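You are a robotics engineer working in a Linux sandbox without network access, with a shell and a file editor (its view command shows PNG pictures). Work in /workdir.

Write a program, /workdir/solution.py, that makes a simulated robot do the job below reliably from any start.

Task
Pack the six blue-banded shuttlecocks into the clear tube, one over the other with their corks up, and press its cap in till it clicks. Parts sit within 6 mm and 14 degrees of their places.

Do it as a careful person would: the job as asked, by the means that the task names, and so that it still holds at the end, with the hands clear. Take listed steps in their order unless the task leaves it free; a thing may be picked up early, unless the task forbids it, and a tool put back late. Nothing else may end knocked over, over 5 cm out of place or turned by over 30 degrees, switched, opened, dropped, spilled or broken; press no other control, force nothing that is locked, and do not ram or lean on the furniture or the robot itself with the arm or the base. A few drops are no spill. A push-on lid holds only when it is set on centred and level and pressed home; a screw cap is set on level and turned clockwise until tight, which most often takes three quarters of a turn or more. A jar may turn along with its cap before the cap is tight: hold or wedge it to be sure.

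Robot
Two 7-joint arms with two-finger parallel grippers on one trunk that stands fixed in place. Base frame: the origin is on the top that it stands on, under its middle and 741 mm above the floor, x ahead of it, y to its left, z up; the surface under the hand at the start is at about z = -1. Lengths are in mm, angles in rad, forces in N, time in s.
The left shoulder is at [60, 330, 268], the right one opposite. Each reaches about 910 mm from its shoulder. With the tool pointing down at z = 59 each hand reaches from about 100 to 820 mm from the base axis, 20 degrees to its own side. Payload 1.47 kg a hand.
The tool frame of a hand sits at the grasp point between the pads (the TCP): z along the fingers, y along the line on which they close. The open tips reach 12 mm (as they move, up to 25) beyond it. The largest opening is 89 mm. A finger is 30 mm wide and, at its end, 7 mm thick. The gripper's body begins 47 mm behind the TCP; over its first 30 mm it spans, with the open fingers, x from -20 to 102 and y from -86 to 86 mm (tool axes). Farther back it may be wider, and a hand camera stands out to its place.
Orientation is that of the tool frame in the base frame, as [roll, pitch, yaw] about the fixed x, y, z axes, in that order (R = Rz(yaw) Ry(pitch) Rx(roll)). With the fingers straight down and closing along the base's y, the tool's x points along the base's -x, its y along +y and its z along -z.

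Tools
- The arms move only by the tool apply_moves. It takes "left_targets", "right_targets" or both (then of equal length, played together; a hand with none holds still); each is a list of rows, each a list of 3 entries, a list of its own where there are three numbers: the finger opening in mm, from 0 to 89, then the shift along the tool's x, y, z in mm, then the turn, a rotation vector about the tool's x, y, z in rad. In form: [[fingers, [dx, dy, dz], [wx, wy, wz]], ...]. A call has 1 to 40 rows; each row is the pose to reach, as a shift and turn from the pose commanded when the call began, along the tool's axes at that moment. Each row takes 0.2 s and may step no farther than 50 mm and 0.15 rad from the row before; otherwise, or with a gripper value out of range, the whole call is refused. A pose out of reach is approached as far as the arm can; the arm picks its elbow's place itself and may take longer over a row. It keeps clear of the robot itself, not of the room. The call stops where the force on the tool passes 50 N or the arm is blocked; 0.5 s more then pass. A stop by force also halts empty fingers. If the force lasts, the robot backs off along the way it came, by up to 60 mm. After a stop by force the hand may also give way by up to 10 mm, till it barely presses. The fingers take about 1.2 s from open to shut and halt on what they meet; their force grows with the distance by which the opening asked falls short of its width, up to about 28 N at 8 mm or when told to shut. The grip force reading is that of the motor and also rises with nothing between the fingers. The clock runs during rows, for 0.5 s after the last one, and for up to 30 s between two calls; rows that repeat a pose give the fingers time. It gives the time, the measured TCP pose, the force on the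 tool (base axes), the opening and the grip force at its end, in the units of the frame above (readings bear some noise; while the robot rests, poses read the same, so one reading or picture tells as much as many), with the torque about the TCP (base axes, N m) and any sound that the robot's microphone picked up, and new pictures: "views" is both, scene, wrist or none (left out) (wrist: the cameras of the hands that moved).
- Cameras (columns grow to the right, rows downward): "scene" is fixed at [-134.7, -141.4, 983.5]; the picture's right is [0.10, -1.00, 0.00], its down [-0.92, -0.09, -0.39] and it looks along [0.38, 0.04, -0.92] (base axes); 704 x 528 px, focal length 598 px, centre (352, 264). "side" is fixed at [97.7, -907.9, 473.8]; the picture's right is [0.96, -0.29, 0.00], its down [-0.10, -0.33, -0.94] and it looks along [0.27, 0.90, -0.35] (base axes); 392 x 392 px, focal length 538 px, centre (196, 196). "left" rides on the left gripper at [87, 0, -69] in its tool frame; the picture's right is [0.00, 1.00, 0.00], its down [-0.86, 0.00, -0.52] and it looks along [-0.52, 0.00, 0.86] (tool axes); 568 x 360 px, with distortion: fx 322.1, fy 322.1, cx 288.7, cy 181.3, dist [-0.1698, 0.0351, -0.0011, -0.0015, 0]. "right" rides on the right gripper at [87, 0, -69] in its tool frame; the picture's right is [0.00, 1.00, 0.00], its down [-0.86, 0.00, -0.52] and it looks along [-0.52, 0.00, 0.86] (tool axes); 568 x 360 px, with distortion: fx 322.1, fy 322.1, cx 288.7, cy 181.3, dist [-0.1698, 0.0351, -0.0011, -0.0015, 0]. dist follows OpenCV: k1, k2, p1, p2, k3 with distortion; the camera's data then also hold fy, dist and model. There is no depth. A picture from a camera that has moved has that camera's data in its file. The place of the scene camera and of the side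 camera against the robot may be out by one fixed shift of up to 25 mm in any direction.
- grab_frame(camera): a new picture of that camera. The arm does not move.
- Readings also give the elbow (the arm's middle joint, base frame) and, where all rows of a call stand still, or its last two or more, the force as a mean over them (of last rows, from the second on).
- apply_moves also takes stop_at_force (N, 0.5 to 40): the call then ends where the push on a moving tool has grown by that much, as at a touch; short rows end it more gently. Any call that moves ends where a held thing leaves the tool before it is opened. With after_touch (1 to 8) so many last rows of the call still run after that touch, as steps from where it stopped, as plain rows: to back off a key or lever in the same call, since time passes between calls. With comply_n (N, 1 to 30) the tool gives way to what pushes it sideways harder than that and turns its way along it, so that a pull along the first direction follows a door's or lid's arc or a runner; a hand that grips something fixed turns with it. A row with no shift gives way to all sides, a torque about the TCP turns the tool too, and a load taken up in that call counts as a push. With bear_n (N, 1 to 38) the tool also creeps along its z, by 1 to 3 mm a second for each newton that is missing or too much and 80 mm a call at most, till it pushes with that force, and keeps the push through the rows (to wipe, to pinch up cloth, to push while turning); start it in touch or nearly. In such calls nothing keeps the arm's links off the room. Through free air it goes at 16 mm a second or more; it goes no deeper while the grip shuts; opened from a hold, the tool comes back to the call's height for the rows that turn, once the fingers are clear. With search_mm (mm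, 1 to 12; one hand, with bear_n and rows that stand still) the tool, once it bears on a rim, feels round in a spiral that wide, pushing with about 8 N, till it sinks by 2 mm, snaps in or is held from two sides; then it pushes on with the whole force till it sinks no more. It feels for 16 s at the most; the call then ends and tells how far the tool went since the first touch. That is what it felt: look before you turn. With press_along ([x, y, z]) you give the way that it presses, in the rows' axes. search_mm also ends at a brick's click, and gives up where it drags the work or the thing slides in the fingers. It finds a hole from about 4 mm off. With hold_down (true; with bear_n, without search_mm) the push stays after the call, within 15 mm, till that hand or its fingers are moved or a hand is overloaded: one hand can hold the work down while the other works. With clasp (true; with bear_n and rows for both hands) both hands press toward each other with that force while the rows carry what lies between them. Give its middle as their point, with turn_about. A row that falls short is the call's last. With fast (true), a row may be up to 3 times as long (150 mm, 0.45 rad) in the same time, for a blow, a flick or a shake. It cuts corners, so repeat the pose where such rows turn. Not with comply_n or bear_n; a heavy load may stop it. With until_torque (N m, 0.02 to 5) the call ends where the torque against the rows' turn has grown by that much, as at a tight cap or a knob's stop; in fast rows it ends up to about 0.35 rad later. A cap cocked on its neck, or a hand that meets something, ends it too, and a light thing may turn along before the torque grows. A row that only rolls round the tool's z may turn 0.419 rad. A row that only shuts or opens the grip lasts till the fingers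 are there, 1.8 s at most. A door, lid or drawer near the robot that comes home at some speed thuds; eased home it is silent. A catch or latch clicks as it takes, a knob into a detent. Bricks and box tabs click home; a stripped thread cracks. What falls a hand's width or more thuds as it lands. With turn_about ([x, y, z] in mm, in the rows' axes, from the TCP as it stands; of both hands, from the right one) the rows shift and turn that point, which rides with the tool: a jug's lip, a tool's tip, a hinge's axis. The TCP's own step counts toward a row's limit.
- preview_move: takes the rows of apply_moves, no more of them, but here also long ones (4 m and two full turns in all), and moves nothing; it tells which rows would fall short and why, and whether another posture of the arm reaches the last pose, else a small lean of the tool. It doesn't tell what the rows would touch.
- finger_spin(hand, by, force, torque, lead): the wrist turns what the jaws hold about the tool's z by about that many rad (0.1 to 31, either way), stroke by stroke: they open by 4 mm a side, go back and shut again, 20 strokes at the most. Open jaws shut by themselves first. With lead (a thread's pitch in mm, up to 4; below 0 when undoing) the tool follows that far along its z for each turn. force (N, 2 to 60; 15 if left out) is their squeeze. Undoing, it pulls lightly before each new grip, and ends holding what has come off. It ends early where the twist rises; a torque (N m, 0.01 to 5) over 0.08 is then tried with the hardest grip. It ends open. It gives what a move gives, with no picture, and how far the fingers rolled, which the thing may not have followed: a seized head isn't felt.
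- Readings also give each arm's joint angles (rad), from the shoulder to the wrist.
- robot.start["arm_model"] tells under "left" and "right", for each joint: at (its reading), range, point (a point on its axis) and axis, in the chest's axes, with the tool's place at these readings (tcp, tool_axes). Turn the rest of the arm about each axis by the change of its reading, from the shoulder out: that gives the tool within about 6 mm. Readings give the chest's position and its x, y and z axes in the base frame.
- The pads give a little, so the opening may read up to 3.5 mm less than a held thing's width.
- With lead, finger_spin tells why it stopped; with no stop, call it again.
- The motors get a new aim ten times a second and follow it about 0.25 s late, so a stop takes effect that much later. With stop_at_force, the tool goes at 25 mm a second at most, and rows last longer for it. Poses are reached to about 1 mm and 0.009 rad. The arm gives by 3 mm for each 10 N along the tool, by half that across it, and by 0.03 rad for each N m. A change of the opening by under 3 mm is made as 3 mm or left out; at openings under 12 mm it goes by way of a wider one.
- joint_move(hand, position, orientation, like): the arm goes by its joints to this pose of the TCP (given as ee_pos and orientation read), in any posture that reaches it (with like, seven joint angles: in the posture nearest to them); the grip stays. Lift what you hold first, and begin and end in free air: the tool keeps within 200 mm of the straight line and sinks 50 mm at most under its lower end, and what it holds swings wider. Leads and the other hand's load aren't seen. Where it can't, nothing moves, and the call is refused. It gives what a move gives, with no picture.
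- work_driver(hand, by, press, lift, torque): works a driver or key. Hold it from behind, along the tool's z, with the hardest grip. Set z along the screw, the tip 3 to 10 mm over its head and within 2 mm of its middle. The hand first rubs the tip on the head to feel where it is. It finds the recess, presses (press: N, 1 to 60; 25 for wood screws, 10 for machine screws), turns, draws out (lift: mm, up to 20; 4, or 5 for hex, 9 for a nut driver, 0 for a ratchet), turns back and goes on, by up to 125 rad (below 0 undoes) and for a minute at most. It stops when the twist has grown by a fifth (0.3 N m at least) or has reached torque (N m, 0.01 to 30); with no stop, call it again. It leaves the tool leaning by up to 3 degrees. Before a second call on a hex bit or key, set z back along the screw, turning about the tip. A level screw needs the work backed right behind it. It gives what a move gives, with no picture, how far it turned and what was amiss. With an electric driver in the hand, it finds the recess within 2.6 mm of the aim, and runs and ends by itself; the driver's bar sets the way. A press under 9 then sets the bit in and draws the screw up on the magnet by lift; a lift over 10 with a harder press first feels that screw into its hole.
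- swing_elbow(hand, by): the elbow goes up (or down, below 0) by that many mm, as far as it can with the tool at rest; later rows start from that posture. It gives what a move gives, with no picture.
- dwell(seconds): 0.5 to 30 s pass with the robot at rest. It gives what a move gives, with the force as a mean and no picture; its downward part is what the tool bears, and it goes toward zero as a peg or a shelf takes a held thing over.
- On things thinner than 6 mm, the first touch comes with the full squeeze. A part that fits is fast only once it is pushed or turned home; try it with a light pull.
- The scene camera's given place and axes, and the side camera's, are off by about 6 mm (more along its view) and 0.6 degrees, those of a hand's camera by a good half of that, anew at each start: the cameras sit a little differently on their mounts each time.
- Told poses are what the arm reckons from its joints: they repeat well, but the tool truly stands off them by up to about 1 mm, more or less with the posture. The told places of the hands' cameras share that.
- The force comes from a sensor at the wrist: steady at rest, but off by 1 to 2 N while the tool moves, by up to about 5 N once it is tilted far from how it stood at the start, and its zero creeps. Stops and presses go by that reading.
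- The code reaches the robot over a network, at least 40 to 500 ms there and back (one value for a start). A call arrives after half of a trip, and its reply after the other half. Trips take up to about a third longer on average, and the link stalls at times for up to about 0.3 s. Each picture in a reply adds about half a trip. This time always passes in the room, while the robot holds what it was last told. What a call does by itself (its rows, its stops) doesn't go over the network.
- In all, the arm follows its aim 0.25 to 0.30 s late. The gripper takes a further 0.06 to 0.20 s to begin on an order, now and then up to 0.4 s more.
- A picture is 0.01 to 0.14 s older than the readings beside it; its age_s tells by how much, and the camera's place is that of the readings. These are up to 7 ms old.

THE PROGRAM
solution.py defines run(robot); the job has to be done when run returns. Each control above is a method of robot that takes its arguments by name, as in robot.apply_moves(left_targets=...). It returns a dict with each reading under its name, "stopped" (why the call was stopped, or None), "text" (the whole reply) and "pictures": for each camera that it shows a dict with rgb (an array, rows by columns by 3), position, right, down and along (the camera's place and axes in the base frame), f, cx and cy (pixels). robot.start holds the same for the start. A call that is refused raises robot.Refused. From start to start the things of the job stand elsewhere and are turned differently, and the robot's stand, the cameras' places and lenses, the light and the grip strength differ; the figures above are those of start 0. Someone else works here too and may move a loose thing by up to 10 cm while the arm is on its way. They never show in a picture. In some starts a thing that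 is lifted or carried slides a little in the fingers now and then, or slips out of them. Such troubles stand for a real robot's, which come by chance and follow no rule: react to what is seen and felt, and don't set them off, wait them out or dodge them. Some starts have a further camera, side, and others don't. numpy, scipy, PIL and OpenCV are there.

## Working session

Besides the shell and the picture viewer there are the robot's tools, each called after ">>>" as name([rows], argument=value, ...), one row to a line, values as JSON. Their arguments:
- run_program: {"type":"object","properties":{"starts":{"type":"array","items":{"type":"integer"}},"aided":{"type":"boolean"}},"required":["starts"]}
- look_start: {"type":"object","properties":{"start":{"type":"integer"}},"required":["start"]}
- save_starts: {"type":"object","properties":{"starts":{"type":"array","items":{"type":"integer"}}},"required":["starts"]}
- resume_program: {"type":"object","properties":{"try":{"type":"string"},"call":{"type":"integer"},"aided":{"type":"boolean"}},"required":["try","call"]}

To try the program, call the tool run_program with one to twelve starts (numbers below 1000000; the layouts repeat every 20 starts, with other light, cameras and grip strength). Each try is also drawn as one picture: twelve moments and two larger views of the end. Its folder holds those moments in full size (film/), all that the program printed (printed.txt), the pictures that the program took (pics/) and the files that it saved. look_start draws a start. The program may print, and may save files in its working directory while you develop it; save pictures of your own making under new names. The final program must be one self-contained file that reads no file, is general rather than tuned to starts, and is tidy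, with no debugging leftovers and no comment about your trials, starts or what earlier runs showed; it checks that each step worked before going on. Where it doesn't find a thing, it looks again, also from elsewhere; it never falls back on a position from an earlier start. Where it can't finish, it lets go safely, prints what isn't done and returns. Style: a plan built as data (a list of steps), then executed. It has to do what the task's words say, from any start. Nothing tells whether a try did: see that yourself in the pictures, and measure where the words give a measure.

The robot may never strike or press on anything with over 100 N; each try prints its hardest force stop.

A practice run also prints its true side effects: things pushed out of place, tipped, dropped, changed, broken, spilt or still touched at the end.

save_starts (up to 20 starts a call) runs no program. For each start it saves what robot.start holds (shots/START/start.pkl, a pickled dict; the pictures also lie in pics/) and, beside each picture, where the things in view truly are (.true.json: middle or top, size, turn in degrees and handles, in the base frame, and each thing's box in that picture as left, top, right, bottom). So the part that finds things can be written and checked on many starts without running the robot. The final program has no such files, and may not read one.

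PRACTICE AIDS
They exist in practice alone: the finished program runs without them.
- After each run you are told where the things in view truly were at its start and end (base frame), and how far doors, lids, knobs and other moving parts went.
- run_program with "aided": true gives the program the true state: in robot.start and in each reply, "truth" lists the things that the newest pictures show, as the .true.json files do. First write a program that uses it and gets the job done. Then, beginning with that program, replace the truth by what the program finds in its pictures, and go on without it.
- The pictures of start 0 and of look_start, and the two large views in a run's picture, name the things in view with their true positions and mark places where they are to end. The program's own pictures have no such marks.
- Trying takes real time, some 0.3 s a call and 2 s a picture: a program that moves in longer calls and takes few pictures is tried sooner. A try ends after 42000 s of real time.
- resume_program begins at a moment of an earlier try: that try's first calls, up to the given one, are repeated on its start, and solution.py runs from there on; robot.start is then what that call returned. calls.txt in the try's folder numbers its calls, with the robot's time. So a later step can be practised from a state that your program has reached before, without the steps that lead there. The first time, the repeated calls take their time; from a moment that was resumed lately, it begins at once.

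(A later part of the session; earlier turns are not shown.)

```bash
cd /workdir/dev && cat p1_see.py
```

```text
"""Packs the six blue-banded shuttlecocks into the tube and presses its cap in.

Lengths are in mm, angles in rad, forces in N; places are in the base frame.
"""
import contextlib
import itertools
from dataclasses import dataclass
from typing import Callable

import cv2
import numpy as np
from scipy import ndimage
from scipy.optimize import least_squares
from scipy.spatial.transform import Rotation

X, Y, UP = np.eye(3)
BEARINGS = np.linspace(0, 2 * np.pi, 24, endpoint=False)
# The plan of the table before the robot: the size of a cell, and its first and last corner.
CELL, PLAN_FROM, PLAN_TO = 2.0, np.array([-100.0, -620.0]), np.array([700.0, 600.0])

# A shuttlecock, measured along its axis from the middle of the cork's dome.
CORK_RADIUS = 12.8
BAND_TOP, BAND_FOOT = -7.0, -10.75
THREADS = ((-24.0, 14.85), (-36.0, 18.55))  # height and radius
PINCH = -6.0  # where it swings in the fingers
VANE_TOP, VANE_RADIUS = -45.0, 23.0
SKIRT_FOOT, SKIRT_RADIUS = -72.0, 31.0
HEM = (-73.0, 31.7)  # the tips of the feathers
LYING_SLOPE = -0.26
CLEAR_COLOUR = 0.08  # the least evidence that tells a band's colour
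# The tube, measured from the middle of its blue rim.
RIM_RADIUS, TUBE_HEIGHT = 35.65, 234.0
FIRST_CORK, STACK_PITCH = -149.0, 25.0
# The cap, measured from the middle of its edge: over the table, over the rim, up to its face and its knob's top.
CAP_RADIUS, CAP_HEIGHT, CAP_SEAT, CAP_FACE, KNOB_TOP = 38.1, 9.5, 3.0, 3.0, 18.0


def unit(v):
    return v / (np.linalg.norm(v, axis=-1, keepdims=True) + 1e-12)


def heading(angle, slope=0.0):
    return np.array([np.cos(angle) * np.cos(slope), np.sin(angle) * np.cos(slope), np.sin(slope)])


def bearing(v):
    return np.arctan2(v[..., 1], v[..., 0])


def wrap(angle):
    return (angle + np.pi) % (2 * np.pi) - np.pi


def apart(a, b):
    """The level distance between two places."""
    return np.linalg.norm(np.asarray(a)[..., :2] - np.asarray(b)[..., :2], axis=-1)


def turn(rotation_vector):
    return Rotation.from_rotvec(rotation_vector).as_matrix()


def turn_of(matrix):
    return Rotation.from_matrix(matrix).as_rotvec()


# ---------------------------------------------------------------- pictures

class View:
    """A picture with its camera. Its fields are logarithms, so that light and shade cancel."""

    def __init__(self, picture, shift=0.0):
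        self.eye = np.array(picture["position"], float) + shift
        self.axes = np.array([picture["right"], picture["down"], picture["along"]], float)
        self.focal = np.array([picture["f"], picture.get("fy", picture["f"])])
        self.centre = np.array([picture["cx"], picture["cy"]])
        self.dist = np.array(picture.get("dist", np.zeros(5)), float)
        smooth = cv2.GaussianBlur(np.asarray(picture["rgb"], np.float32), (0, 0), 0.6)
        red, green, blue = np.moveaxis(np.log(smooth + 20.0), -1, 0)
        self.size = np.array(red.shape[::-1])
        self.light = red
        self.blue = blue - red - np.median(blue - red)
        self.green = green - red - np.median(green - red)
        self.clear = np.ones(red.shape, np.uint8)

    def project(self, points):
        x, y, depth = np.moveaxis((points - self.eye) @ self.axes.T, -1, 0)
        depth = np.maximum(depth, 0.5 * np.hypot(x, y) + 1e-6)
        x, y = x / depth, y / depth
        k1, k2, p1, p2, k3 = self.dist
        r2 = x * x + y * y
        scale = 1 + r2 * (k1 + r2 * (k2 + r2 * k3))
        bent = [x * scale + 2 * p1 * x * y + p2 * (r2 + 2 * x * x),
                y * scale + 2 * p2 * x * y + p1 * (r2 + 2 * y * y)]
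        return np.stack(bent, -1) * self.focal + self.centre

    def scale(self, point):
        """Pixels for a millimetre at a point."""
        return self.focal[0] / np.linalg.norm(point - self.eye)

    def shifts(self, point, moves):
        """How far a point's picture goes for each of its moves."""
        return self.project(point + moves) - self.project(point)

    def overlap(self, first, second, size):
        return np.linalg.norm(self.project(first) - self.project(second)) < size * self.scale(first)

    @staticmethod
    def read(field, pixels):
        return ndimage.map_coordinates(field, [pixels[..., 1], pixels[..., 0]], order=1, mode="nearest")

    def shows(self, pixels):
        inside = np.all((pixels > 2) & (pixels < self.size - 3), axis=-1)
        return inside & (self.read(self.clear, pixels) > 0)

    def hide(self, corners):
        """Marks what lies behind a convex body as unseen."""
        cv2.fillConvexPoly(self.clear, cv2.convexHull(self.project(corners).round().astype(np.int32)), 0)

    def edges(self, outline):
        """Pixels on an outline (lines that run anticlockwise round a thing) and their outward normals."""
        lines = [self.project(line) for line in outline]
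        pixels = np.concatenate([(line[1:] + line[:-1]) / 2 for line in lines])
        along = unit(np.concatenate([np.diff(line, axis=0) for line in lines]))
        return pixels, along[:, ::-1] * [-1, 1]

    def support(self, field, outline, width, contrast, shifts=np.zeros((1, 2))):
        """For each shift of an outline, the share of it where the field falls outward."""
        pixels, normals = self.edges(outline)
        pixels = pixels + shifts[:, None]
        fall = self.read(field, pixels - width * normals) - self.read(field, pixels + width * normals)
        shown = self.shows(pixels)
        votes = np.sum(np.clip(fall / contrast, -0.5, 1) * shown, axis=1)
        return votes / np.maximum(shown.sum(axis=1), 0.7 * len(normals))

    def best(self, field, outline_of, trials, width, contrast):
        return max(trials, key=lambda trial: self.support(field, outline_of(trial), width, contrast)[0])

    def fit(self, field, outline_of, guess, spread, reaches, contrast, line_width=None):
        """Fits an outline's parameters to the field's edges, or to a thin line of a given width.

        Returns the parameters and the share of the outline that agrees with the picture.
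        """
        guess, spread = np.array(guess, float), np.array(spread, float)
        found, change, share = guess, np.zeros(len(guess)), 0.0
        for reach in reaches:
            pixels, normals = self.edges(outline_of(found))
            steps = np.arange(-reach - 6, reach + 6.01, 0.2)
            profile = self.read(field, pixels[:, None] + steps[:, None] * normals[:, None])
            if line_width:
                answer = (ndimage.gaussian_filter1d(profile, 1.7 * line_width)
                          - ndimage.gaussian_filter1d(profile, 4.0 * line_width))
            else:
                answer = -15 * ndimage.gaussian_filter1d(profile, 4, order=1)
            answer = answer * (np.abs(steps) <= reach) * (1 - 0.3 * (steps / reach) ** 2)
            aims = pixels + steps[answer.argmax(axis=1), None] * normals
            shown = self.shows(pixels)
            used = shown & (answer.max(axis=1) > contrast)

            def misses(values):
                return np.sum((self.edges(outline_of(values))[0] - aims) * normals, axis=1)[used]

            change = least_squares(lambda c: np.r_[misses(guess + spread * c), 0.5 * c], change,
                                   loss="soft_l1", f_scale=0.5, max_nfev=15).x
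            found = guess + spread * change
            share = np.sum(np.abs(misses(found)) < 1.5) / max(shown.sum(), 0.5 * len(shown))
        return found, share

    def plan_view(self, field, height):
        """The field as it lies on a level plane: the cells' places, their values and whether they are seen."""
        x, y = np.meshgrid(*[np.arange(*ends, CELL) for ends in zip(PLAN_FROM, PLAN_TO)], indexing="ij")
        places = np.stack([x, y, np.full_like(x, height)], -1)
        pixels = self.project(places)
        return places, self.read(field, pixels), self.shows(pixels)


def cell_of(places):
    cells = (np.clip(places[..., :2], PLAN_FROM, PLAN_TO - CELL) - PLAN_FROM) / CELL
    return tuple(np.moveaxis(cells.astype(int), -1, 0))


def disc(radius):
    return cv2.getStructuringElement(cv2.MORPH_ELLIPSE, (2 * radius + 1, 2 * radius + 1))


def level_moves(reach, step):
    steps = np.arange(-reach, reach + step / 2, step)
    return np.array([(x, y, 0.0) for x in steps for y in steps])


def peaks(places, score, least, most):
    top = (score == ndimage.maximum_filter(score, 9)) & (score > least)
    return places[top][np.argsort(-score[top])[:most]]


# ---------------------------------------------------------------- outlines

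def arc(centre, radius, first, second, start=0.0, end=2 * np.pi, count=48):
    angles = np.linspace(start, end, count + 1)[:, None]
    return centre + radius * (np.cos(angles) * first + np.sin(angles) * second)


def across(axis, toward):
    """Two directions square to an axis; the first is the nearest to the given one."""
    second = unit(np.cross(axis, toward + 1e-6 * X))
    return np.cross(second, axis), second


def dome_outline(eye, cork, axis, start=np.pi / 2, end=3 * np.pi / 2):
    distance = np.linalg.norm(eye - cork)
    sight = (eye - cork) / distance
    lean = CORK_RADIUS / distance
    return arc(cork + CORK_RADIUS * lean * sight, CORK_RADIUS * np.sqrt(1 - lean ** 2),
               *across(sight, -axis), start, end, 24)


def band_outline(eye, cork, axis, height=BAND_TOP, half=1.2):
    return arc(cork + height * axis, CORK_RADIUS, *across(axis, eye - cork), -half, half, 18)


def cork_outline(eye, cork, axis):
    return [dome_outline(eye, cork, axis), band_outline(eye, cork, axis)]


def skirt_outline(eye, cork, axis):
    near, side = across(axis, eye - cork)
    foot = cork + SKIRT_FOOT * axis
    above, beside = (eye - foot) @ axis, (eye - foot) @ near
    taper = (SKIRT_RADIUS - VANE_RADIUS) / (VANE_TOP - SKIRT_FOOT)
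    half = np.arccos(np.clip((SKIRT_RADIUS - above * taper) / (beside + 1e-6), -1, 1))
    hem = arc(foot, SKIRT_RADIUS, near, side, -half, half if above > 0 else half - 2 * np.pi, 28)
    if half > 2.4:
        return [hem]
    tops = arc(cork + VANE_TOP * axis, VANE_RADIUS, near, side, -half, half, 1)
    return [np.linspace(tops[0], hem[0], 6), hem, np.linspace(hem[-1], tops[1], 6)]


def shuttle_outline(eye, cork, axis):
    return cork_outline(eye, cork, axis) + skirt_outline(eye, cork, axis)


def thread_outline(eye, cork, axis):
    """The band and the two threads, which stay sharp in the gripper's shade."""
    outline = [band_outline(eye, cork, axis, BAND_TOP, 1.0), band_outline(eye, cork, axis, BAND_FOOT, 1.0)[::-1]]
    for height, radius in THREADS:
        thread = arc(cork + height * axis, radius, *across(axis, eye - cork), -0.9, 0.9, 24)
        outline += [thread - 1.3 * axis, thread[::-1] + 1.3 * axis]
    return outline


def fingertip(opening):
    """How far the fingertips reach beyond the TCP."""
    return np.interp(opening, [0, 26, 38, 50, 70, 89], [25.0, 24.6, 23.7, 22.3, 18.2, 12.0])


def finger_outline(opening):
    """The edges of the two fingers that stand out against the room, in the tool's frame."""
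    inner, outer, tip = opening / 2, opening / 2 + 7, fingertip(opening)
    ends = [[(15, outer, tip - 14), (15, outer, tip - 3)], [(15, outer - 1, tip), (15, inner + 3, tip)],
            [(11, inner, tip), (-11, inner, tip)], [(-15, inner, tip - 4), (-15, inner, tip - 18)]]
    lines = [np.linspace(*pair, 7) + [-1.0, 0.0, 1.3] for pair in ends]  # blur makes them look farther off
    return lines + [line[::-1] * [1, -1, 1] for line in lines]


# ---------------------------------------------------------------- finding things

@dataclass(eq=False)
class Shuttle:
    cork: np.ndarray
    axis: np.ndarray  # from the skirt to the cork
    blueness: float = 0.0

    def at(self, height):
        return self.cork + height * self.axis

    @property
    def stands(self):
        return self.axis[2] > 0.7


@dataclass
class Hold:
    """How a thing sits in the fingers: its place in the tool's frame and its swing about the closing line."""
    point: np.ndarray
    pitch: float

    @property
    def axis(self):
        return -np.array([np.sin(self.pitch), 0.0, np.cos(self.pitch)])

    def at(self, height):
        return self.point + height * self.axis


def fit_mount(view, place, axes, opening):
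    """How far a hand's camera sits off its told place (tool axes), judged by the fingers; or None."""
    def outline_of(shift):
        return [place + (line - shift) @ axes.T for line in finger_outline(opening)]

    shifts = np.mgrid[-12:13:3, -12:13:3, -12:13:3].reshape(3, -1).T
    guess = view.best(-view.light, outline_of, shifts, 5, 1.0)
    shift, share = view.fit(-view.light, outline_of, guess, (6, 6, 6), (10, 4, 2), 0.1)
    return shift if share > 0.65 else None


def fit_rim(view, guess, spread):
    """The middle of the tube's rim, a thin blue ring, near a guess; or None."""
    rim, share = view.fit(view.blue, lambda v: [arc(v, RIM_RADIUS, X, Y, count=72)], guess, spread, (10, 3, 2),
                          0.02, line_width=max(1.5, 3 * view.scale(guess)))
    return rim if share > 0.65 and abs(rim[2] - guess[2]) < 40 else None


def find_rim(view):
    thin = cv2.morphologyEx(view.blue, cv2.MORPH_TOPHAT, np.ones((11, 11), np.uint8))
    places, values, shown = view.plan_view(np.minimum(thin, 0.25), TUBE_HEIGHT - 5)
    off_ring = np.abs(CELL * np.hypot(*np.mgrid[-24:25, -24:25]) - RIM_RADIUS)
    ring, flanks = off_ring < 2, (off_ring > 4) & (off_ring < 9)
    score = cv2.filter2D(values * shown, -1, ring / ring.sum() - flanks / flanks.sum())
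    rims = (fit_rim(view, guess, (20, 20, 20)) for guess in peaks(places, score, 0.05, 3))
    return next((rim for rim in rims if rim is not None), None)


def find_open_table(views, table):
    """The cells of the plan that are seen and that nothing as large as a board stands on."""
    votes = 0.0
    for view in views:
        places, blue, shown = view.plan_view(cv2.GaussianBlur(view.blue, (0, 0), 1.5), table)
        table_colour = np.median(blue[shown & (apart(places, (300, -50)) < 300)])
        votes = votes + shown * (0.7 - cv2.medianBlur(np.uint8(np.abs(blue - table_colour - 0.02) > 0.08), 7))
    blocked = cv2.morphologyEx(np.uint8(votes <= 0), cv2.MORPH_OPEN, disc(2))
    blocked = ndimage.binary_fill_holes(cv2.morphologyEx(blocked, cv2.MORPH_CLOSE, disc(3)))
    return cv2.morphologyEx(np.uint8(blocked), cv2.MORPH_OPEN, np.ones((55, 55), np.uint8)) == 0


def band_colour(view, cork, axis):
    """Evidence for a blue band (above zero) or a green one (below); larger from near and from the side."""
    heights = np.linspace(BAND_TOP + 6, BAND_FOOT - 3, 14)
    pixels = view.project(np.array([band_outline(view.eye, cork, axis, height, 0.9) for height in heights]))
    if not view.shows(pixels).all():
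        return 0.0
    blue, green = [view.read(field, pixels).mean(axis=1) for field in (view.blue, view.green)]
    return (blue - green)[np.argmax(blue + green)] - (blue - green)[0]


def shuttle_score(view, cork, axis, reach=4):
    """How well a shuttlecock near this pose explains the picture, and the cork's best level place."""
    scale = view.scale(cork)
    moves = level_moves(reach, 2)
    shifts = view.shifts(cork, moves)
    head = view.support(view.light, cork_outline(view.eye, cork, axis), 1 + 1.5 * scale, 0.2, shifts)
    skirt = view.support(view.light, skirt_outline(view.eye, cork, axis), 1 + 4 * scale, 0.2, shifts)
    score = (head + skirt + np.minimum(head, skirt)) / 3
    return score.max(), cork + moves[score.argmax()]


def bright_spots(view, height):
    places, light, shown = view.plan_view(view.light, height)
    spot = cv2.GaussianBlur(light, (0, 0), 3.5) - cv2.GaussianBlur(light, (0, 0), 6)
    return peaks(places, spot * shown, 0.02, 80)


def find_shuttles(views, room, lying_too):
    """The shuttlecocks on the table: those guesses on which the views agree best."""
    rests = [(-SKIRT_FOOT, [UP])]
    if lying_too:
        rests.append((CORK_RADIUS, [heading(angle, LYING_SLOPE) for angle in BEARINGS]))
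    guesses = []
    for view, (height, axes) in itertools.product(views, rests):
        for spot in filter(room.is_open, bright_spots(view, room.table + height)):
            axis = view.best(view.light, lambda a: shuttle_outline(view.eye, spot, a), axes, 3, 0.2)
            score, cork = shuttle_score(view, spot, axis)
            if score > 0.6:
                seen = [(other, *shuttle_score(other, cork, axis)) for other in views]
                votes = sum(max(score - 0.5, 0) for _, score, _ in seen)
                blueness = sum(band_colour(other, place, axis) for other, score, place in seen if score > 0.6)
                guesses.append((votes, view, Shuttle(cork, axis, blueness)))
    found = []
    for votes, view, shuttle in sorted(guesses, key=lambda guess: -guess[0]):
        if votes > 0.4 and not any(view.overlap(shuttle.at(-35), other.at(-35), 30) for other in found):
            found.append(shuttle)
            shuttle.votes = votes  #dev
    return found


def fit_shuttle(view, shuttle):
    """The shuttlecock as a close look shows it, or None if it is not there."""
    def posed(values):
        return view.eye, values[:3], UP if shuttle.stands else heading(*values[3:])

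    guess, spread = np.r_[shuttle.cork, bearing(shuttle.axis), LYING_SLOPE], (5, 5, 0, 0.02, 0)
    if shuttle.stands:
        moves = level_moves(18, 1)
        head = [dome_outline(*posed(guess))[::2]] + thread_outline(*posed(guess))[:2]
        guess[:3] += moves[view.support(view.light, head, 2.5, 0.7, view.shifts(shuttle.cork, moves)).argmax()]
    else:
        guess[:3] = shuttle_score(view, shuttle.cork, shuttle.axis, reach=16)[1]
        guess, _ = view.fit(view.light, lambda v: shuttle_outline(*posed(v)), guess, (5, 5, 0, 0.2, 0),
                            (14, 6, 3), 0.05)
    guess, _ = view.fit(view.light, lambda v: cork_outline(*posed(v)), guess, spread, (5, 3), 0.05)
    found, _ = view.fit(view.light, lambda v: [dome_outline(*posed(v))] + thread_outline(*posed(v)), guess, spread,
                        (3, 2), 0.05)
    _, cork, axis = posed(found)
    blueness = band_colour(view, cork, axis)
    banded = view.support(view.light, thread_outline(*posed(found))[:2], 1.5, 0.2)[0]
    print("      fit", cork, cork - shuttle.cork, np.round([bearing(axis), banded, blueness], 2).tolist())  #dev
    return Shuttle(cork, axis, blueness) if banded > 0.45 and abs(blueness) > CLEAR_COLOUR else None


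def fit_held_shuttle(view, place, axes, hold):
    """How the shuttlecock sits in the fingers after any slide along its axis or swing; or None."""
    def hold_of(values):
        slide, swing, aside = values
        axis = Hold(hold.point, hold.pitch + swing).axis
        return Hold(hold.at(PINCH - slide) - PINCH * axis + aside * Y, hold.pitch + swing)

    def outline_of(values):
        cork, axis = place + axes @ hold_of(values).point, axes @ hold_of(values).axis
        hem = arc(cork + HEM[0] * axis, HEM[1], *across(axis, view.eye - cork), -0.8, 0.8)
        return thread_outline(view.eye, cork, axis) + [hem]

    slides = [np.r_[slide, 0, 0] for slide in np.arange(-15, 20, 0.7)]
    guess = view.best(view.light, lambda v: outline_of(v)[:2], slides, 2, 0.5)
    swings = [guess + [slide + 10 * swing, swing, 0] for swing in np.arange(-0.3, 0.3, 0.015) for slide in (-1, 0, 1)]
    guess = view.best(view.light, outline_of, swings, 2, 0.3)
    found, share = view.fit(view.light, outline_of, guess, (5, 0.1, 1), (3, 2, 2), 0.05)
    print("      held", found * [1, 57.3, 1], round(share, 2))  #dev
    return hold_of(found) if share > 0.5 else None


def find_top_cork(views, rim):
    """The uppermost cork in the tube, a smooth disc in a wreath of ribs, from two views; or None."""
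    def likeness(view, cork):
        shifts = view.shifts(cork, moves)
        rings = np.array([view.project(arc(cork - 5 * UP, radius, X, Y, count=64)[1:]) for radius in (14.0, 11.6)])
        light = view.read(view.light, rings[:, None] + shifts[:, None])
        ripple = np.abs(light - ndimage.uniform_filter1d(light, 5, mode="wrap"))
        outside, inside = np.minimum(ripple / 0.03, 1).mean(axis=-1)
        return outside - inside + 0.5 * view.support(view.light, cork_outline(view.eye, cork, UP), 1.2, 0.15, shifts)

    moves = level_moves(22.5, 1.25)
    centres = rim + np.arange(FIRST_CORK - 9, 40, 3)[:, None] * UP
    scores = np.mean([[likeness(view, centre) for centre in centres] for view in views], axis=0)
    level, move = np.unravel_index(scores.argmax(), scores.shape)
    print("      top", centres[level] + moves[move] - rim, round(scores.max(), 2))  #dev
    return centres[level] + moves[move] if scores.max() > 0.55 else None


def fit_cap(view, guess, spread, axis=UP, hinge=X):
    """The cap's middle and its lean about a hinge, near a guess; or None."""
    def outline_of(values, radius=CAP_RADIUS):
        return [arc(values[:3], radius, *across(turn(values[3] * hinge) @ axis, hinge))]

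    moves = level_moves(15, 3)
    shifts = view.shifts(guess, moves)
    score = view.support(view.blue, outline_of(np.r_[guess, 0]), 1 + 3 * view.scale(guess), 0.5, shifts)
    found, share = view.fit(view.blue, outline_of, np.r_[guess + moves[score.argmax()], 0], spread, (12, 4, 2), 0.05)
    pixels = view.project(outline_of(found, 27)[0])
    face = view.read(view.blue, pixels[view.shows(pixels)])
    print("      cap", found[:3], found[:3] - guess, round(found[3] * 57.3, 1), round(share, 2), len(face) and round(float(np.median(face)), 2))  #dev
    return found if share > 0.5 and np.sum(face > 0.3) > 0.6 * len(face) else None


def find_cap(views, room):
    """The middle of the cap on the table, or None."""
    radius = CELL * np.hypot(*np.mgrid[-26:27, -26:27])
    face, surround = radius < CAP_RADIUS - 4, (radius > CAP_RADIUS + 5) & (radius < CAP_RADIUS + 13)
    votes = 0.0
    for view in views:
        places, blue, shown = view.plan_view(np.clip(view.blue / 0.2 - 1.2, 0, 1), room.table + CAP_HEIGHT)
        score = cv2.filter2D(blue * shown, -1, face / face.sum() - 2 * surround / surround.sum())
        votes = votes + np.maximum(score - 0.4, 0)
    print("      cap votes", [(p[:2].tolist(), round(float(votes[cell_of(p)]), 2)) for p in peaks(places, votes, 0.05, 3)])  #dev
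    return next(filter(room.is_open, peaks(places, votes, 0.35, 3)), None)
```

```bash
cd /workdir/dev && cat p2_move.py
```

```text
# ---------------------------------------------------------------- the arms

# Balls that cover a hand, in the tool's frame: x, y, z and radius.
HAND_BALLS = np.array([(0, -26, 10, 15), (0, 26, 10, 15), (0, -36, -25, 18), (0, 36, -25, 18), (0, -52, -65, 26),
                       (0, 52, -65, 26), (0, 0, -80, 40), (0, 0, -115, 58), (0, 0, -175, 50), (0, 0, -240, 55),
                       (55, 0, -90, 25), (87, 0, -69, 24)], float)
UPPER_ARM, FOREARM, FOREARM_CRANK, WRIST_BEHIND, WRIST_ASIDE = 298.0, 351.0, 0.22, 247.0, 76.0
MOST_REACH, MOST_FOLD, MOST_ROLL = 615.0, 2.25, 2.7


class Setback(Exception):
    """A step went wrong; it may be tried again after a new look."""


def pose_of(place, facing, tilt=0.0, bank=0.0):
    """A pose: the TCP's place, the bearing of the camera's side, and the fingers' lean toward it and sideways."""
    return np.r_[place, facing, tilt, bank]


def axes_of(pose):
    facing, tilt, bank = pose[3:]
    y, z = heading(facing - np.pi / 2), heading(facing, tilt - np.pi / 2)
    return np.column_stack([heading(facing, tilt), np.cos(bank) * y + np.sin(bank) * z,
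                            np.cos(bank) * z - np.sin(bank) * y])


def angles_of(axes):
    return bearing(axes[:, 0]), np.arcsin(axes[2, 0]), np.arctan2(*-axes[2, 1:])


def pose_with(point, place, *angles):
    """The pose that brings a point of the tool's frame to a place."""
    return pose_of(place - axes_of(pose_of(place, *angles)) @ point, *angles)


def shifted(pose, by):
    return pose_of(pose[:3] + by, *pose[3:])


def raised(pose, by):
    return shifted(pose, by * UP)


def drawn_back(pose, by):
    return pose_with(by * UP, pose[:3], *pose[3:])


class Hand:
    def __init__(self, robot, side, sounds):
        self.robot, self.side, self.sounds = robot, side, sounds
        model = robot.start["arm_model"][side]
        self.shoulder = np.add(model["point"][1], robot.start["chest position"])
        self.mounts = []
        roll = robot.start[f"{side}_joint angles"][6] * np.sign(model["axis"][6][2])
        self.note(robot.start, self.reach_bearing(robot.start[f"{side}_ee_pos"]) + roll)
        self.opening = min(self.width, 89.0)

    def note(self, reply, facing):
        self.place = np.array(reply[f"{self.side}_ee_pos"], float)
        self.axes = Rotation.from_euler("xyz", reply[f"{self.side}_orientation"]).as_matrix()
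        self.width = float(reply[f"{self.side}_gripper_width"])
        self.sounds += [line for line in reply["text"].splitlines() if line.startswith("heard")]
        self.pose = pose_of(self.place, *angles_of(self.axes))
        self.pose[3] = facing + wrap(self.pose[3] - facing)

    @property
    def holds(self):
        return self.width > self.opening + 2

    def reach_bearing(self, place):
        return bearing(place[:3] - self.shoulder)

    def unwound(self, pose):
        """The same pose, with its facing counted from the middle of the wrist's range."""
        middle = self.reach_bearing(pose)
        return pose_of(pose[:3], middle + wrap(pose[3] - middle), *pose[4:])

    def wrist(self, pose):
        """With the elbow up: about where the wrist is, and which way the forearm points."""
        along = axes_of(pose)[:, 2]
        wrist = behind = pose[:3] - WRIST_BEHIND * along
        for _ in range(2):
            reach, outward = np.linalg.norm(wrist - self.shoulder), self.reach_bearing(wrist)
            dip = np.arccos(min((reach ** 2 + FOREARM ** 2 - UPPER_ARM ** 2) / (2 * reach * FOREARM), 1))
            forearm = heading(outward, np.arcsin((wrist - self.shoulder)[2] / reach) - dip - FOREARM_CRANK)
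            wrist = behind - WRIST_ASIDE * across(along, forearm)[0]
        return wrist, forearm

    def overreaches(self, pose):
        """Whether the arm would be stretched, or the hand folded back on to it."""
        wrist, forearm = self.wrist(pose)
        return np.linalg.norm(wrist - self.shoulder) > MOST_REACH or forearm @ axes_of(pose)[:, 2] < np.cos(MOST_FOLD)

    def strain(self, pose):
        """How far the wrist has to roll for a pose; infinite where the arm would be cramped, flip or overreach."""
        wrist, forearm = self.wrist(pose)
        axes = axes_of(pose)
        roll = abs(bearing(forearm @ axes))
        hinge = np.cross(forearm, axes[:, 2])
        flips = np.linalg.norm(hinge) < 0.3 or unit(hinge) @ heading(self.reach_bearing(wrist) + np.pi / 2) < -0.3
        cramped = roll > MOST_ROLL or apart(wrist, self.shoulder) < 125
        return np.inf if cramped or flips or self.overreaches(pose) else roll

    def balls(self, pose):
        """Balls that cover the hand and the forearm: x, y, z and radius."""
        wrist, forearm = self.wrist(pose)
        hand = np.c_[pose[:3] + HAND_BALLS[:, :3] @ axes_of(pose).T, HAND_BALLS[:, 3]]
        return np.vstack([hand, np.r_[wrist, 83], *[np.r_[wrist - back * forearm, 65] for back in (70, 140, 210, 280)]])

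    def way(self, poses, step, swing):
        """Poses a row apart through the given ones, on arcs round the shoulder, with a rest at each."""
        way = [self.pose]
        for goal in map(self.unwound, poses):
            ends = np.array([[apart(p, self.shoulder), self.reach_bearing(p), *p[2:]] for p in (way[-1], goal)])
            change = (ends[1] - ends[0]) * [1, ends[:, 0].max(), 1, 1, 1, 1]
            count = int(max(np.linalg.norm(change[:3]) / step, np.linalg.norm(change[3:]) / swing)) + 1
            way += [np.r_[(self.shoulder + radius * heading(angle))[:2], rest]
                    for radius, angle, *rest in np.linspace(*ends, count + 1)[1:]] + [goal]
        return way[1:]

    def targets(self, way):
        rows = [[float(self.opening), ((pose[:3] - self.place) @ self.axes).tolist(),
                 turn_of(self.axes.T @ axes_of(pose)).tolist()] for pose in way]
        return {f"{self.side}_targets": rows}

    def reaches(self, *poses):
        return "would fall short" not in self.robot.preview_move(**self.targets(self.way(poses, 120, 0.6)))["text"]

    def move(self, *poses, step=40.0, **options):
        """Goes through the poses and returns the last reply. Any stop but a touch that was asked for is a setback."""
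        way = self.way(poses, step, 0.13)
        for part in np.array_split(way, (len(way) + 39) // 40):
            reply = self.robot.apply_moves(**self.targets(part), **options)
            self.note(reply, (part[:, 3].min() + part[:, 3].max()) / 2)
            if reply["stopped"] and "as was asked" in reply["stopped"]:
                break
            if reply["stopped"] or "out of reach" in reply["text"]:
                raise Setback(reply["stopped"] or "a pose is out of reach")
        return reply

    def creep(self, *poses):
        """Goes slowly through poses that leave little room."""
        if self.move(*poses, step=5, stop_at_force=6)["stopped"]:
            raise Setback("the hand met something on its way")

    def grip(self, opening):
        self.opening = opening
        still = [float(opening), [0, 0, 0], [0, 0, 0]]
        self.note(self.robot.apply_moves(**{f"{self.side}_targets": [still, still]}), self.pose[3])

    def look(self):
        """A view from the hand's camera, set right by the fingers in its first pictures."""
        picture = self.robot.grab_frame(camera=self.side)["pictures"][self.side]
        if len(self.mounts) < 3 and not self.holds:
            mount = fit_mount(View(picture), self.place, self.axes, self.width)
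            self.mounts += [] if mount is None else [mount]
            print("      mount", mount)  #dev
        view = View(picture, self.axes @ np.median(self.mounts or [np.zeros(3)], axis=0))
        inner, tip = self.width / 2 - 1, fingertip(self.width) + 2
        finger = np.array([(x, inner + y, z) for x in (-17, 16) for y, z in ((0, tip), (10, tip), (0, -45), (32, -45))])
        for side in (1, -1):
            view.hide(self.place + (finger * [1, side, 1]) @ self.axes.T)
        return view


# ---------------------------------------------------------------- the room

BOARD_SLOPE, BOARD_HEIGHT, VOXEL = 1.0, 245.0, 8.0
# The robot's camera post as upright columns: x, y, radius and top.
POST = [(0, 0, 52, 62), (35, 3, 44, 100), (-30, 0, 45, 900)]


def board_distances(open_table):
    """How far each voxel over the plan is from the boards, which lean back from where the open table ends."""
    behind = CELL * np.cumsum(~open_table & (np.cumsum(open_table, axis=0) > 0), axis=0)
    tops = np.minimum(ndimage.maximum_filter1d(behind, 11) * np.tan(BOARD_SLOPE), BOARD_HEIGHT)
    stride = round(VOXEL / CELL)
    return ndimage.distance_transform_edt(np.arange(0, 400, VOXEL) >= tops[::stride, ::stride, None], VOXEL)


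class Room:
    """What stands on the table, as last seen."""

    def __init__(self, rim, views, shoulders):
        self.rim, self.table = rim, rim[2] - TUBE_HEIGHT
        self.shuttles, self.cap = [], None
        self.open_table = find_open_table(views, self.table)
        self.to_boards = board_distances(self.open_table)
        self.fixtures = POST + [(*rim[:2], 38, rim[2] + 2), (*rim[:2], 45, self.table + 78)]
        self.fixtures += [(*shoulder[:2], *size) for shoulder in shoulders for size in ((64, 20), (52, 340))]

    def is_open(self, place):
        """Whether a loose thing can be at this place."""
        return self.open_table[cell_of(place)] and all(apart(place, fixed) > fixed[2] for fixed in self.fixtures)

    def columns(self, without):
        columns = list(self.fixtures)
        for shuttle in self.shuttles:
            if shuttle is not without:
                columns += [(*shuttle.at(height)[:2], radius, shuttle.at(height)[2] + radius)
                            for height, radius in ((0, 15), (-30, 22), (-60, 33))]
        if self.cap is not None and self.cap is not without:
            columns.append((*self.cap[:2], CAP_RADIUS, self.cap[2] + KNOB_TOP))
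        return np.array(columns)

    def clearance(self, balls, without):
        """The least gap between the balls and anything in the room but the table and one thing."""
        columns = self.columns(without)
        beside = apart(balls[:, None], columns) - columns[:, 2]
        above = balls[:, 2:3] - columns[:, 3]
        to_columns = np.hypot(np.maximum(beside, 0), np.maximum(above, 0)).min(axis=1)
        voxels = (balls[:, :3] - [*PLAN_FROM, self.table]) / VOXEL
        to_boards = ndimage.map_coordinates(self.to_boards, voxels.T, order=1, mode="nearest")
        return np.min(np.minimum(to_columns, to_boards) - balls[:, 3])
```

```bash
cd /workdir/dev && sed -n 1,290p p3_job.py
```

```text
# ---------------------------------------------------------------- the job

WANTED = 6
OPEN, LOOSE, ON_CORK, ON_KNOB = 45.0, 32.0, 22.0, 17.0  # finger openings
CORK_IN_TOOL = np.array([0.0, 0.0, 12.0])
CAMERA_IN_TOOL = np.array([87.0, 0.0, -69.0])
HOVER, TRAVEL = 50.0, 112.0  # behind a grasp for a close look; over the rim for carrying
IDLE_ARM = 130.0  # the room that a parked arm takes up round its shoulder
DEEPEST = 13.0  # how far the TCP of an upright hand goes under the rim
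MOST_PITCH = 0.5  # the largest tilt of the hand in the tube
# Standing a lying shuttlecock up: the hand's tilt as it takes and as it lets go, and the lean that rights itself.
TAKING_TILT, STANDING_TILT, SAFE_LEAN = 0.6, 1.0, 0.26
# From where the table is looked over: the hand, and how far to the left it goes.
LOOKOUTS = (("left", 170.0), ("right", -420.0), ("right", -110.0))


def shuttle_grasps(shuttle):
    """The ways to take a shuttlecock by its cork, the handiest first: pose, cost and how it will sit in the fingers."""
    if shuttle.stands:
        for tilt, facing in itertools.product((0.0, -0.25, -0.45, -0.7), BEARINGS):
            yield pose_with(CORK_IN_TOOL, shuttle.cork, facing, tilt), -60 * tilt, Hold(CORK_IN_TOOL, -tilt)
        return
    ways = [(1, TAKING_TILT), (1, 0.85), (-1, -0.5), (-1, 0.5), *itertools.product((1, -1), (0.0, -0.25, 0.25))]
    for bank, (side, tilt) in itertools.product((0.0, -0.15, 0.15, -0.3, 0.3), ways):
        axes = turn(bank * shuttle.axis) @ axes_of(pose_of(shuttle.cork, bearing(-side * shuttle.axis), tilt))
        along = np.clip(5 * side - 12 * np.sin(tilt), -8, 8)
        # How far the fingertips can go past the cork's middle before a corner nears the table.
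        depth = (CORK_RADIUS - 1.5 - np.abs(axes[2]) @ (15, 24, 0) - along * axes[2, 0]) / -axes[2, 2]
        hold = Hold(np.array([along, 0.0, fingertip(ON_CORK) - min(depth, 9.5)]),
                    side * (np.pi / 2 - LYING_SLOPE) - tilt)
        if depth > 3.5:
            cost = 40 * (tilt < TAKING_TILT) - depth
            yield pose_with(hold.point, shuttle.cork, *angles_of(axes)), cost, hold


def cap_grasp(cap, facing, tilt):
    """The fingers on the knob, their lower corners just clear of the cap's face."""
    lean = np.sin(tilt)
    on_tips = Hold(np.array([-15 * lean, 0.0, fingertip(ON_KNOB)]), -tilt)
    return pose_with(on_tips.at(-CAP_FACE - 1.3 - 15 * (abs(lean) - lean ** 2)), cap, facing, tilt)


class Job:
    def __init__(self, robot):
        self.robot = robot
        self.sounds = []
        self.hands = {side: Hand(robot, side, self.sounds) for side in ("left", "right")}
        self.hand = self.hands["left"]
        self.room = None
        self.scene_shift = None
        self.spots = None
        self.taken_at = None
        self.chosen, self.failed = [], []  # approaches, each a hand and its pose
        self.surveys = self.packed = 0
        self.top_cork = None
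        self.tube_seen = self.capped = False

    @property
    def clicked(self):
        return any("snap" in sound or "click" in sound for sound in self.sounds)

    # Getting about

    def above(self, pose):
        """The pose at carrying height over a given one, well out from both shoulders."""
        place = np.r_[pose[:2], max(pose[2], (self.room.rim[2] if self.room else TUBE_HEIGHT) + TRAVEL)]
        for hand in self.hands.values():
            place = place + max(190 - apart(place, hand.shoulder), 0) * heading(hand.reach_bearing(place))
        return pose_of(place, *pose[3:])

    def route(self, goal):
        """Up, across and down; a hand that leans far is set upright for the way across."""
        start, end = self.above(self.hand.pose), self.above(goal)
        across_top = [pose_of(pose[:3], pose[3]) for pose in (start, end) if abs(pose[4]) > MOST_PITCH]
        return [start, *across_top, end, goal]

    def park(self):
        outward = 0.6 * np.sign(self.hand.shoulder[1])
        self.hand.move(*self.route(pose_of(self.hand.shoulder + 330 * heading(outward) + 150 * UP, outward)))

    def use(self, hand):
        if hand is not self.hand:
            self.park()
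            self.hand = hand
        return hand

    def gap(self, hand, pose, thing):
        """The least room that a hand has on its way down to a pose at a thing."""
        hover = drawn_back(pose, HOVER)
        way = [pose, *np.linspace(hover, self.above(hover), 4)[:3]]
        balls = np.vstack([hand.balls(step) for step in way])
        idle, = (other for other in self.hands.values() if other is not hand)
        return min(self.room.clearance(balls, thing), np.min(apart(balls, idle.shoulder) - balls[:, 3]) - IDLE_ARM)

    def merit(self, hand, pose, thing):
        """A hand's room and ease at a pose, less where the like has failed; below zero where it can't go there."""
        strain = hand.strain(pose)
        if np.isinf(strain) or hand.overreaches(self.above(pose)) or (gap := self.gap(hand, pose, thing)) < -6:
            return -1.0
        doubt = sum(1 + max(np.cos(pose[3] - earlier[3]), 0) for other, earlier in self.failed
                    if other is hand and apart(pose, earlier) < 50)
        return 1000 + min(gap, 25) - 100 * (gap < 2) - 3 * strain - 10 * min(doubt, 50) - 18 * (hand is not self.hand)

    def hover_at_best(self, hands, options, thing):
        """Takes a hand to just short of the best of the poses (each with a cost) and returns that pose."""
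        rated = [(merit - cost, hand, pose) for hand in hands for pose, cost in options
                 if (merit := self.merit(hand, pose, thing)) > 0]
        for merit, hand, pose in sorted(rated, key=lambda entry: -entry[0])[:80]:
            self.use(hand)
            route = self.route(drawn_back(pose, HOVER))
            if hand.reaches(*route, pose):
                self.chosen = [(hand, pose)]
                print("      chose", hand.side, pose[:3], np.round(pose[3:], 2).tolist(), round(merit), "of", len(rated), "gap", round(self.room.clearance(hand.balls(pose), thing)), "roll", round(hand.strain(pose), 1))  #dev
                if self.gap(hand, pose, thing) < 12:
                    hand.move(*route[:-1])
                    hand.creep(route[-1])
                else:
                    hand.move(*route)
                return pose
            self.failed.append((hand, pose))
        raise Setback("no hand has room to get there")

    # Looking

    def look_from_above(self):
        aside = 45.0 * ((self.surveys + 1) % 3 - 1)
        self.surveys += 1
        views = []
        for side, y in LOOKOUTS:
            hand = self.use(self.hands[side])
            hand.opening = OPEN
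            hand.move(*self.route(pose_of([430 - abs(aside), y + aside, 440], 0.0, 0.2)))
            views.append(hand.look())
        return views

    def look_into_tube(self, rim, aside=0.0):
        pose = pose_with(CAMERA_IN_TOOL + aside * Y, rim + 170 * UP, self.hand.reach_bearing(rim), 0.35)
        near = apart(self.hand.pose, rim) < 80 and self.hand.pose[2] > rim[2] + 50
        self.hand.move(*([pose] if near else self.route(pose)))
        return self.hand.look()

    def find_tube(self, views, scene):
        rims = [rim for rim in map(find_rim, [*reversed(views), View(scene)]) if rim is not None]
        rim = find_rim(self.look_into_tube(rims[0])) if rims else None
        if rim is None:
            raise Setback("the tube is not to be seen")
        rim_in_scene = find_rim(View(scene))
        if rim_in_scene is not None and apart(rim_in_scene, rim) < 50:
            self.scene_shift = rim - rim_in_scene
        print("      rim", rim, rims, self.scene_shift)  #dev
        self.room = Room(rim, views, [hand.shoulder for hand in self.hands.values()])

    def inspect_tube(self):
        """Sees whether the cap is on the tube and, if it is not, how high the stack is."""
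        rim = self.room.rim
        views = [self.look_into_tube(rim, aside) for aside in (-35, 35)]
        self.capped = all(fit_cap(view, rim + CAP_SEAT * UP, (5, 5, 5, 0)) is not None for view in views)
        self.tube_seen = self.capped or any(fit_rim(view, rim, (5, 5, 0)) is not None for view in views)
        if not self.tube_seen:
            raise Setback("the tube is not where it was")
        self.top_cork = None if self.capped else find_top_cork(views, rim)
        if self.top_cork is not None:
            self.packed = round((self.top_cork[2] - rim[2] - FIRST_CORK) / STACK_PITCH) + 1
        return views

    def lift_and_inspect(self):
        self.hand.move(raised(self.hand.pose, 15), step=5)
        self.hand.move(raised(self.hand.pose, 55), step=20)
        self.hand.opening = OPEN
        self.inspect_tube()

    def survey(self):
        """Looks over the table from several places and notes all that is on it."""
        views = self.look_from_above()
        scene = self.robot.grab_frame(camera="scene")["pictures"]["scene"]
        if not self.tube_seen:
            self.find_tube(views, scene)
        views += self.inspect_tube()
        if self.scene_shift is not None:
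            views.append(View(scene, self.scene_shift))
        room = self.room
        if self.packed:
            heights = (-TUBE_HEIGHT, FIRST_CORK + (self.packed - 1) * STACK_PITCH)
            for view in views:
                view.hide(np.vstack([arc(room.rim + height * UP, SKIRT_RADIUS, X, Y) for height in heights]))
        room.shuttles = find_shuttles(views, room, lying_too=self.surveys > 1)
        room.cap = None if self.capped else find_cap(views, room)
        if self.spots is None and room.shuttles:
            homes = [np.r_[shuttle.cork[:2], room.table] for shuttle in room.shuttles]
            self.spots = np.mean(list(itertools.combinations_with_replacement(homes, 2)), axis=1)
        for s in room.shuttles: print("      shuttle", s.cork, s.axis, round(s.blueness, 2), round(s.votes, 2))  #dev

    # Shuttlecocks

    def take(self, pose, opening, width):
        """Goes down from the close look, shuts the fingers and checks that they hold a thing of that width."""
        hand = self.hand
        hand.creep(drawn_back(pose, HOVER - 10), drawn_back(pose, 12))
        if hand.move(pose, step=2, stop_at_force=3)["stopped"]:
            hand.move(raised(hand.pose, 2))
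        self.taken_at = hand.pose
        hand.grip(opening)
        if abs(hand.width - width) > 2.5:
            hand.grip(OPEN)
            raise Setback("the fingers did not shut on it as they should")

    def pick_shuttle(self, shuttle):
        """Takes a shuttlecock if a close look shows its band blue, and returns how it is held."""
        pose = self.hover_at_best(self.hands.values(), [grasp[:2] for grasp in shuttle_grasps(shuttle)], shuttle)
        seen = fit_shuttle(self.hand.look(), shuttle)
        if seen is None:
            raise Setback("a shuttlecock is not where it was")
        shuttle.cork, shuttle.axis, shuttle.blueness = seen.cork, seen.axis, seen.blueness
        if shuttle.blueness < 0:
            return None
        pose, _, hold = max(shuttle_grasps(shuttle), key=lambda grasp: np.sum(axes_of(grasp[0]) * axes_of(pose)))
        self.take(pose, ON_CORK, 26.6)
        return Hold((shuttle.cork - self.hand.place) @ self.hand.axes * [1, 0, 1], hold.pitch)

    def free_spots(self, thing):
        """Where a held thing can be put down: bare places among those at which the shuttlecocks stood."""
        return self.spots[[apart(spot, self.room.rim) > 115 and self.room.clearance(np.r_[spot, 45][None], thing) > 15
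                           for spot in self.spots]]

    def set_down(self, shuttle, hold):
        """Stands a held shuttlecock on a free spot; one that is held too far across for that is laid down."""
        tilt = -np.clip(hold.pitch, -STANDING_TILT, STANDING_TILT)
        lean = abs(hold.pitch + tilt)
        if lean > SAFE_LEAN:
            return self.lay_down(shuttle, hold)
        feet = self.free_spots(shuttle) + SKIRT_RADIUS * np.sin(lean) * UP
        options = [(pose_with(hold.at(SKIRT_FOOT), foot, facing, tilt), 0.02 * apart(foot, self.hand.pose))
                   for foot, facing in itertools.product(feet, BEARINGS)]
        pose = self.hover_at_best([self.hand], options, shuttle)
        self.let_go_at(pose)
        foot = pose[:3] + axes_of(pose) @ hold.at(SKIRT_FOOT)
        shuttle.cork, shuttle.axis = np.r_[foot[:2], self.room.table - SKIRT_FOOT], UP

    def lay_down(self, shuttle, hold):
        """Lays a held shuttlecock where a tilted hand has room to take it."""
        tilt = np.sign(hold.pitch) * (np.pi / 2 - LYING_SLOPE) - hold.pitch
        options = []
        for spot, facing in itertools.product(self.free_spots(shuttle), BEARINGS):
            axis = axes_of(pose_of(spot, facing, tilt)) @ hold.axis
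            cork = spot + 35 * heading(bearing(axis)) + (CORK_RADIUS + 1.5) * UP
            next_grasp = next(shuttle_grasps(Shuttle(cork, axis)))[0]
            ease = max(self.merit(hand, next_grasp, shuttle) for hand in self.hands.values())
            if ease > 0:
                options.append((pose_with(hold.point, cork, facing, tilt), 0.02 * apart(spot, self.hand.pose) - ease))
        pose = self.hover_at_best([self.hand], options, shuttle)
        self.let_go_at(pose)
        shuttle.cork, shuttle.axis = pose[:3] + axes_of(pose) @ hold.point, axes_of(pose) @ hold.axis

    def let_go_at(self, pose):
        self.hand.move(raised(pose, 12), step=5, stop_at_force=6)
        self.hand.move(pose, step=2, stop_at_force=2)
        self.hand.grip(OPEN)
        self.hand.move(drawn_back(self.hand.pose, HOVER), step=15)

    def see_rim_past(self, view, corners):
        """The rim as the working hand sees it past what it holds."""
        view.hide(self.hand.place + corners @ self.hand.axes.T)
        rim = fit_rim(view, self.room.rim, (5, 5, 0))
        print("      rim off", None if rim is None else rim - self.room.rim)  #dev
        return self.room.rim if rim is None else rim

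    def insert(self, shuttle, hold):
        """Lines the held skirt up with the rim, lowers it as far as the fingers go into the tube and lets go."""
        hand, rim = self.hand, self.room.rim
        facing = hand.reach_bearing(rim)

        def skirt_at(height):
            return pose_with(hold.at(SKIRT_FOOT), rim + height * UP, facing, -hold.pitch)

        hand.move(*self.route(skirt_at(24)))
        for nudge in (0.0, -2.0, 2.0, -4.0, 4.0):
            view = hand.look()
            hold = fit_held_shuttle(view, hand.place, hand.axes, hold) if hand.holds else None
            if hold is None:
                raise Setback("the shuttlecock is not to be seen in the fingers")
            if abs(hold.pitch) > MOST_PITCH:
                return self.set_down(shuttle, hold)
            hem = arc(hold.at(SKIRT_FOOT), SKIRT_RADIUS + 3, *across(hold.axis, X))
            rim = self.see_rim_past(view, np.vstack([hem, hold.point])) + nudge * heading(facing)
            hand.move(skirt_at(14))
            hand.move(skirt_at(8))
            hand.move(skirt_at(-10), step=2, stop_at_force=2)
            print("      entry", nudge, (hand.place + hand.axes @ (hold.point + SKIRT_FOOT * hold.axis) - rim) @ axes_of(pose_of(rim, facing)))  #dev
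```

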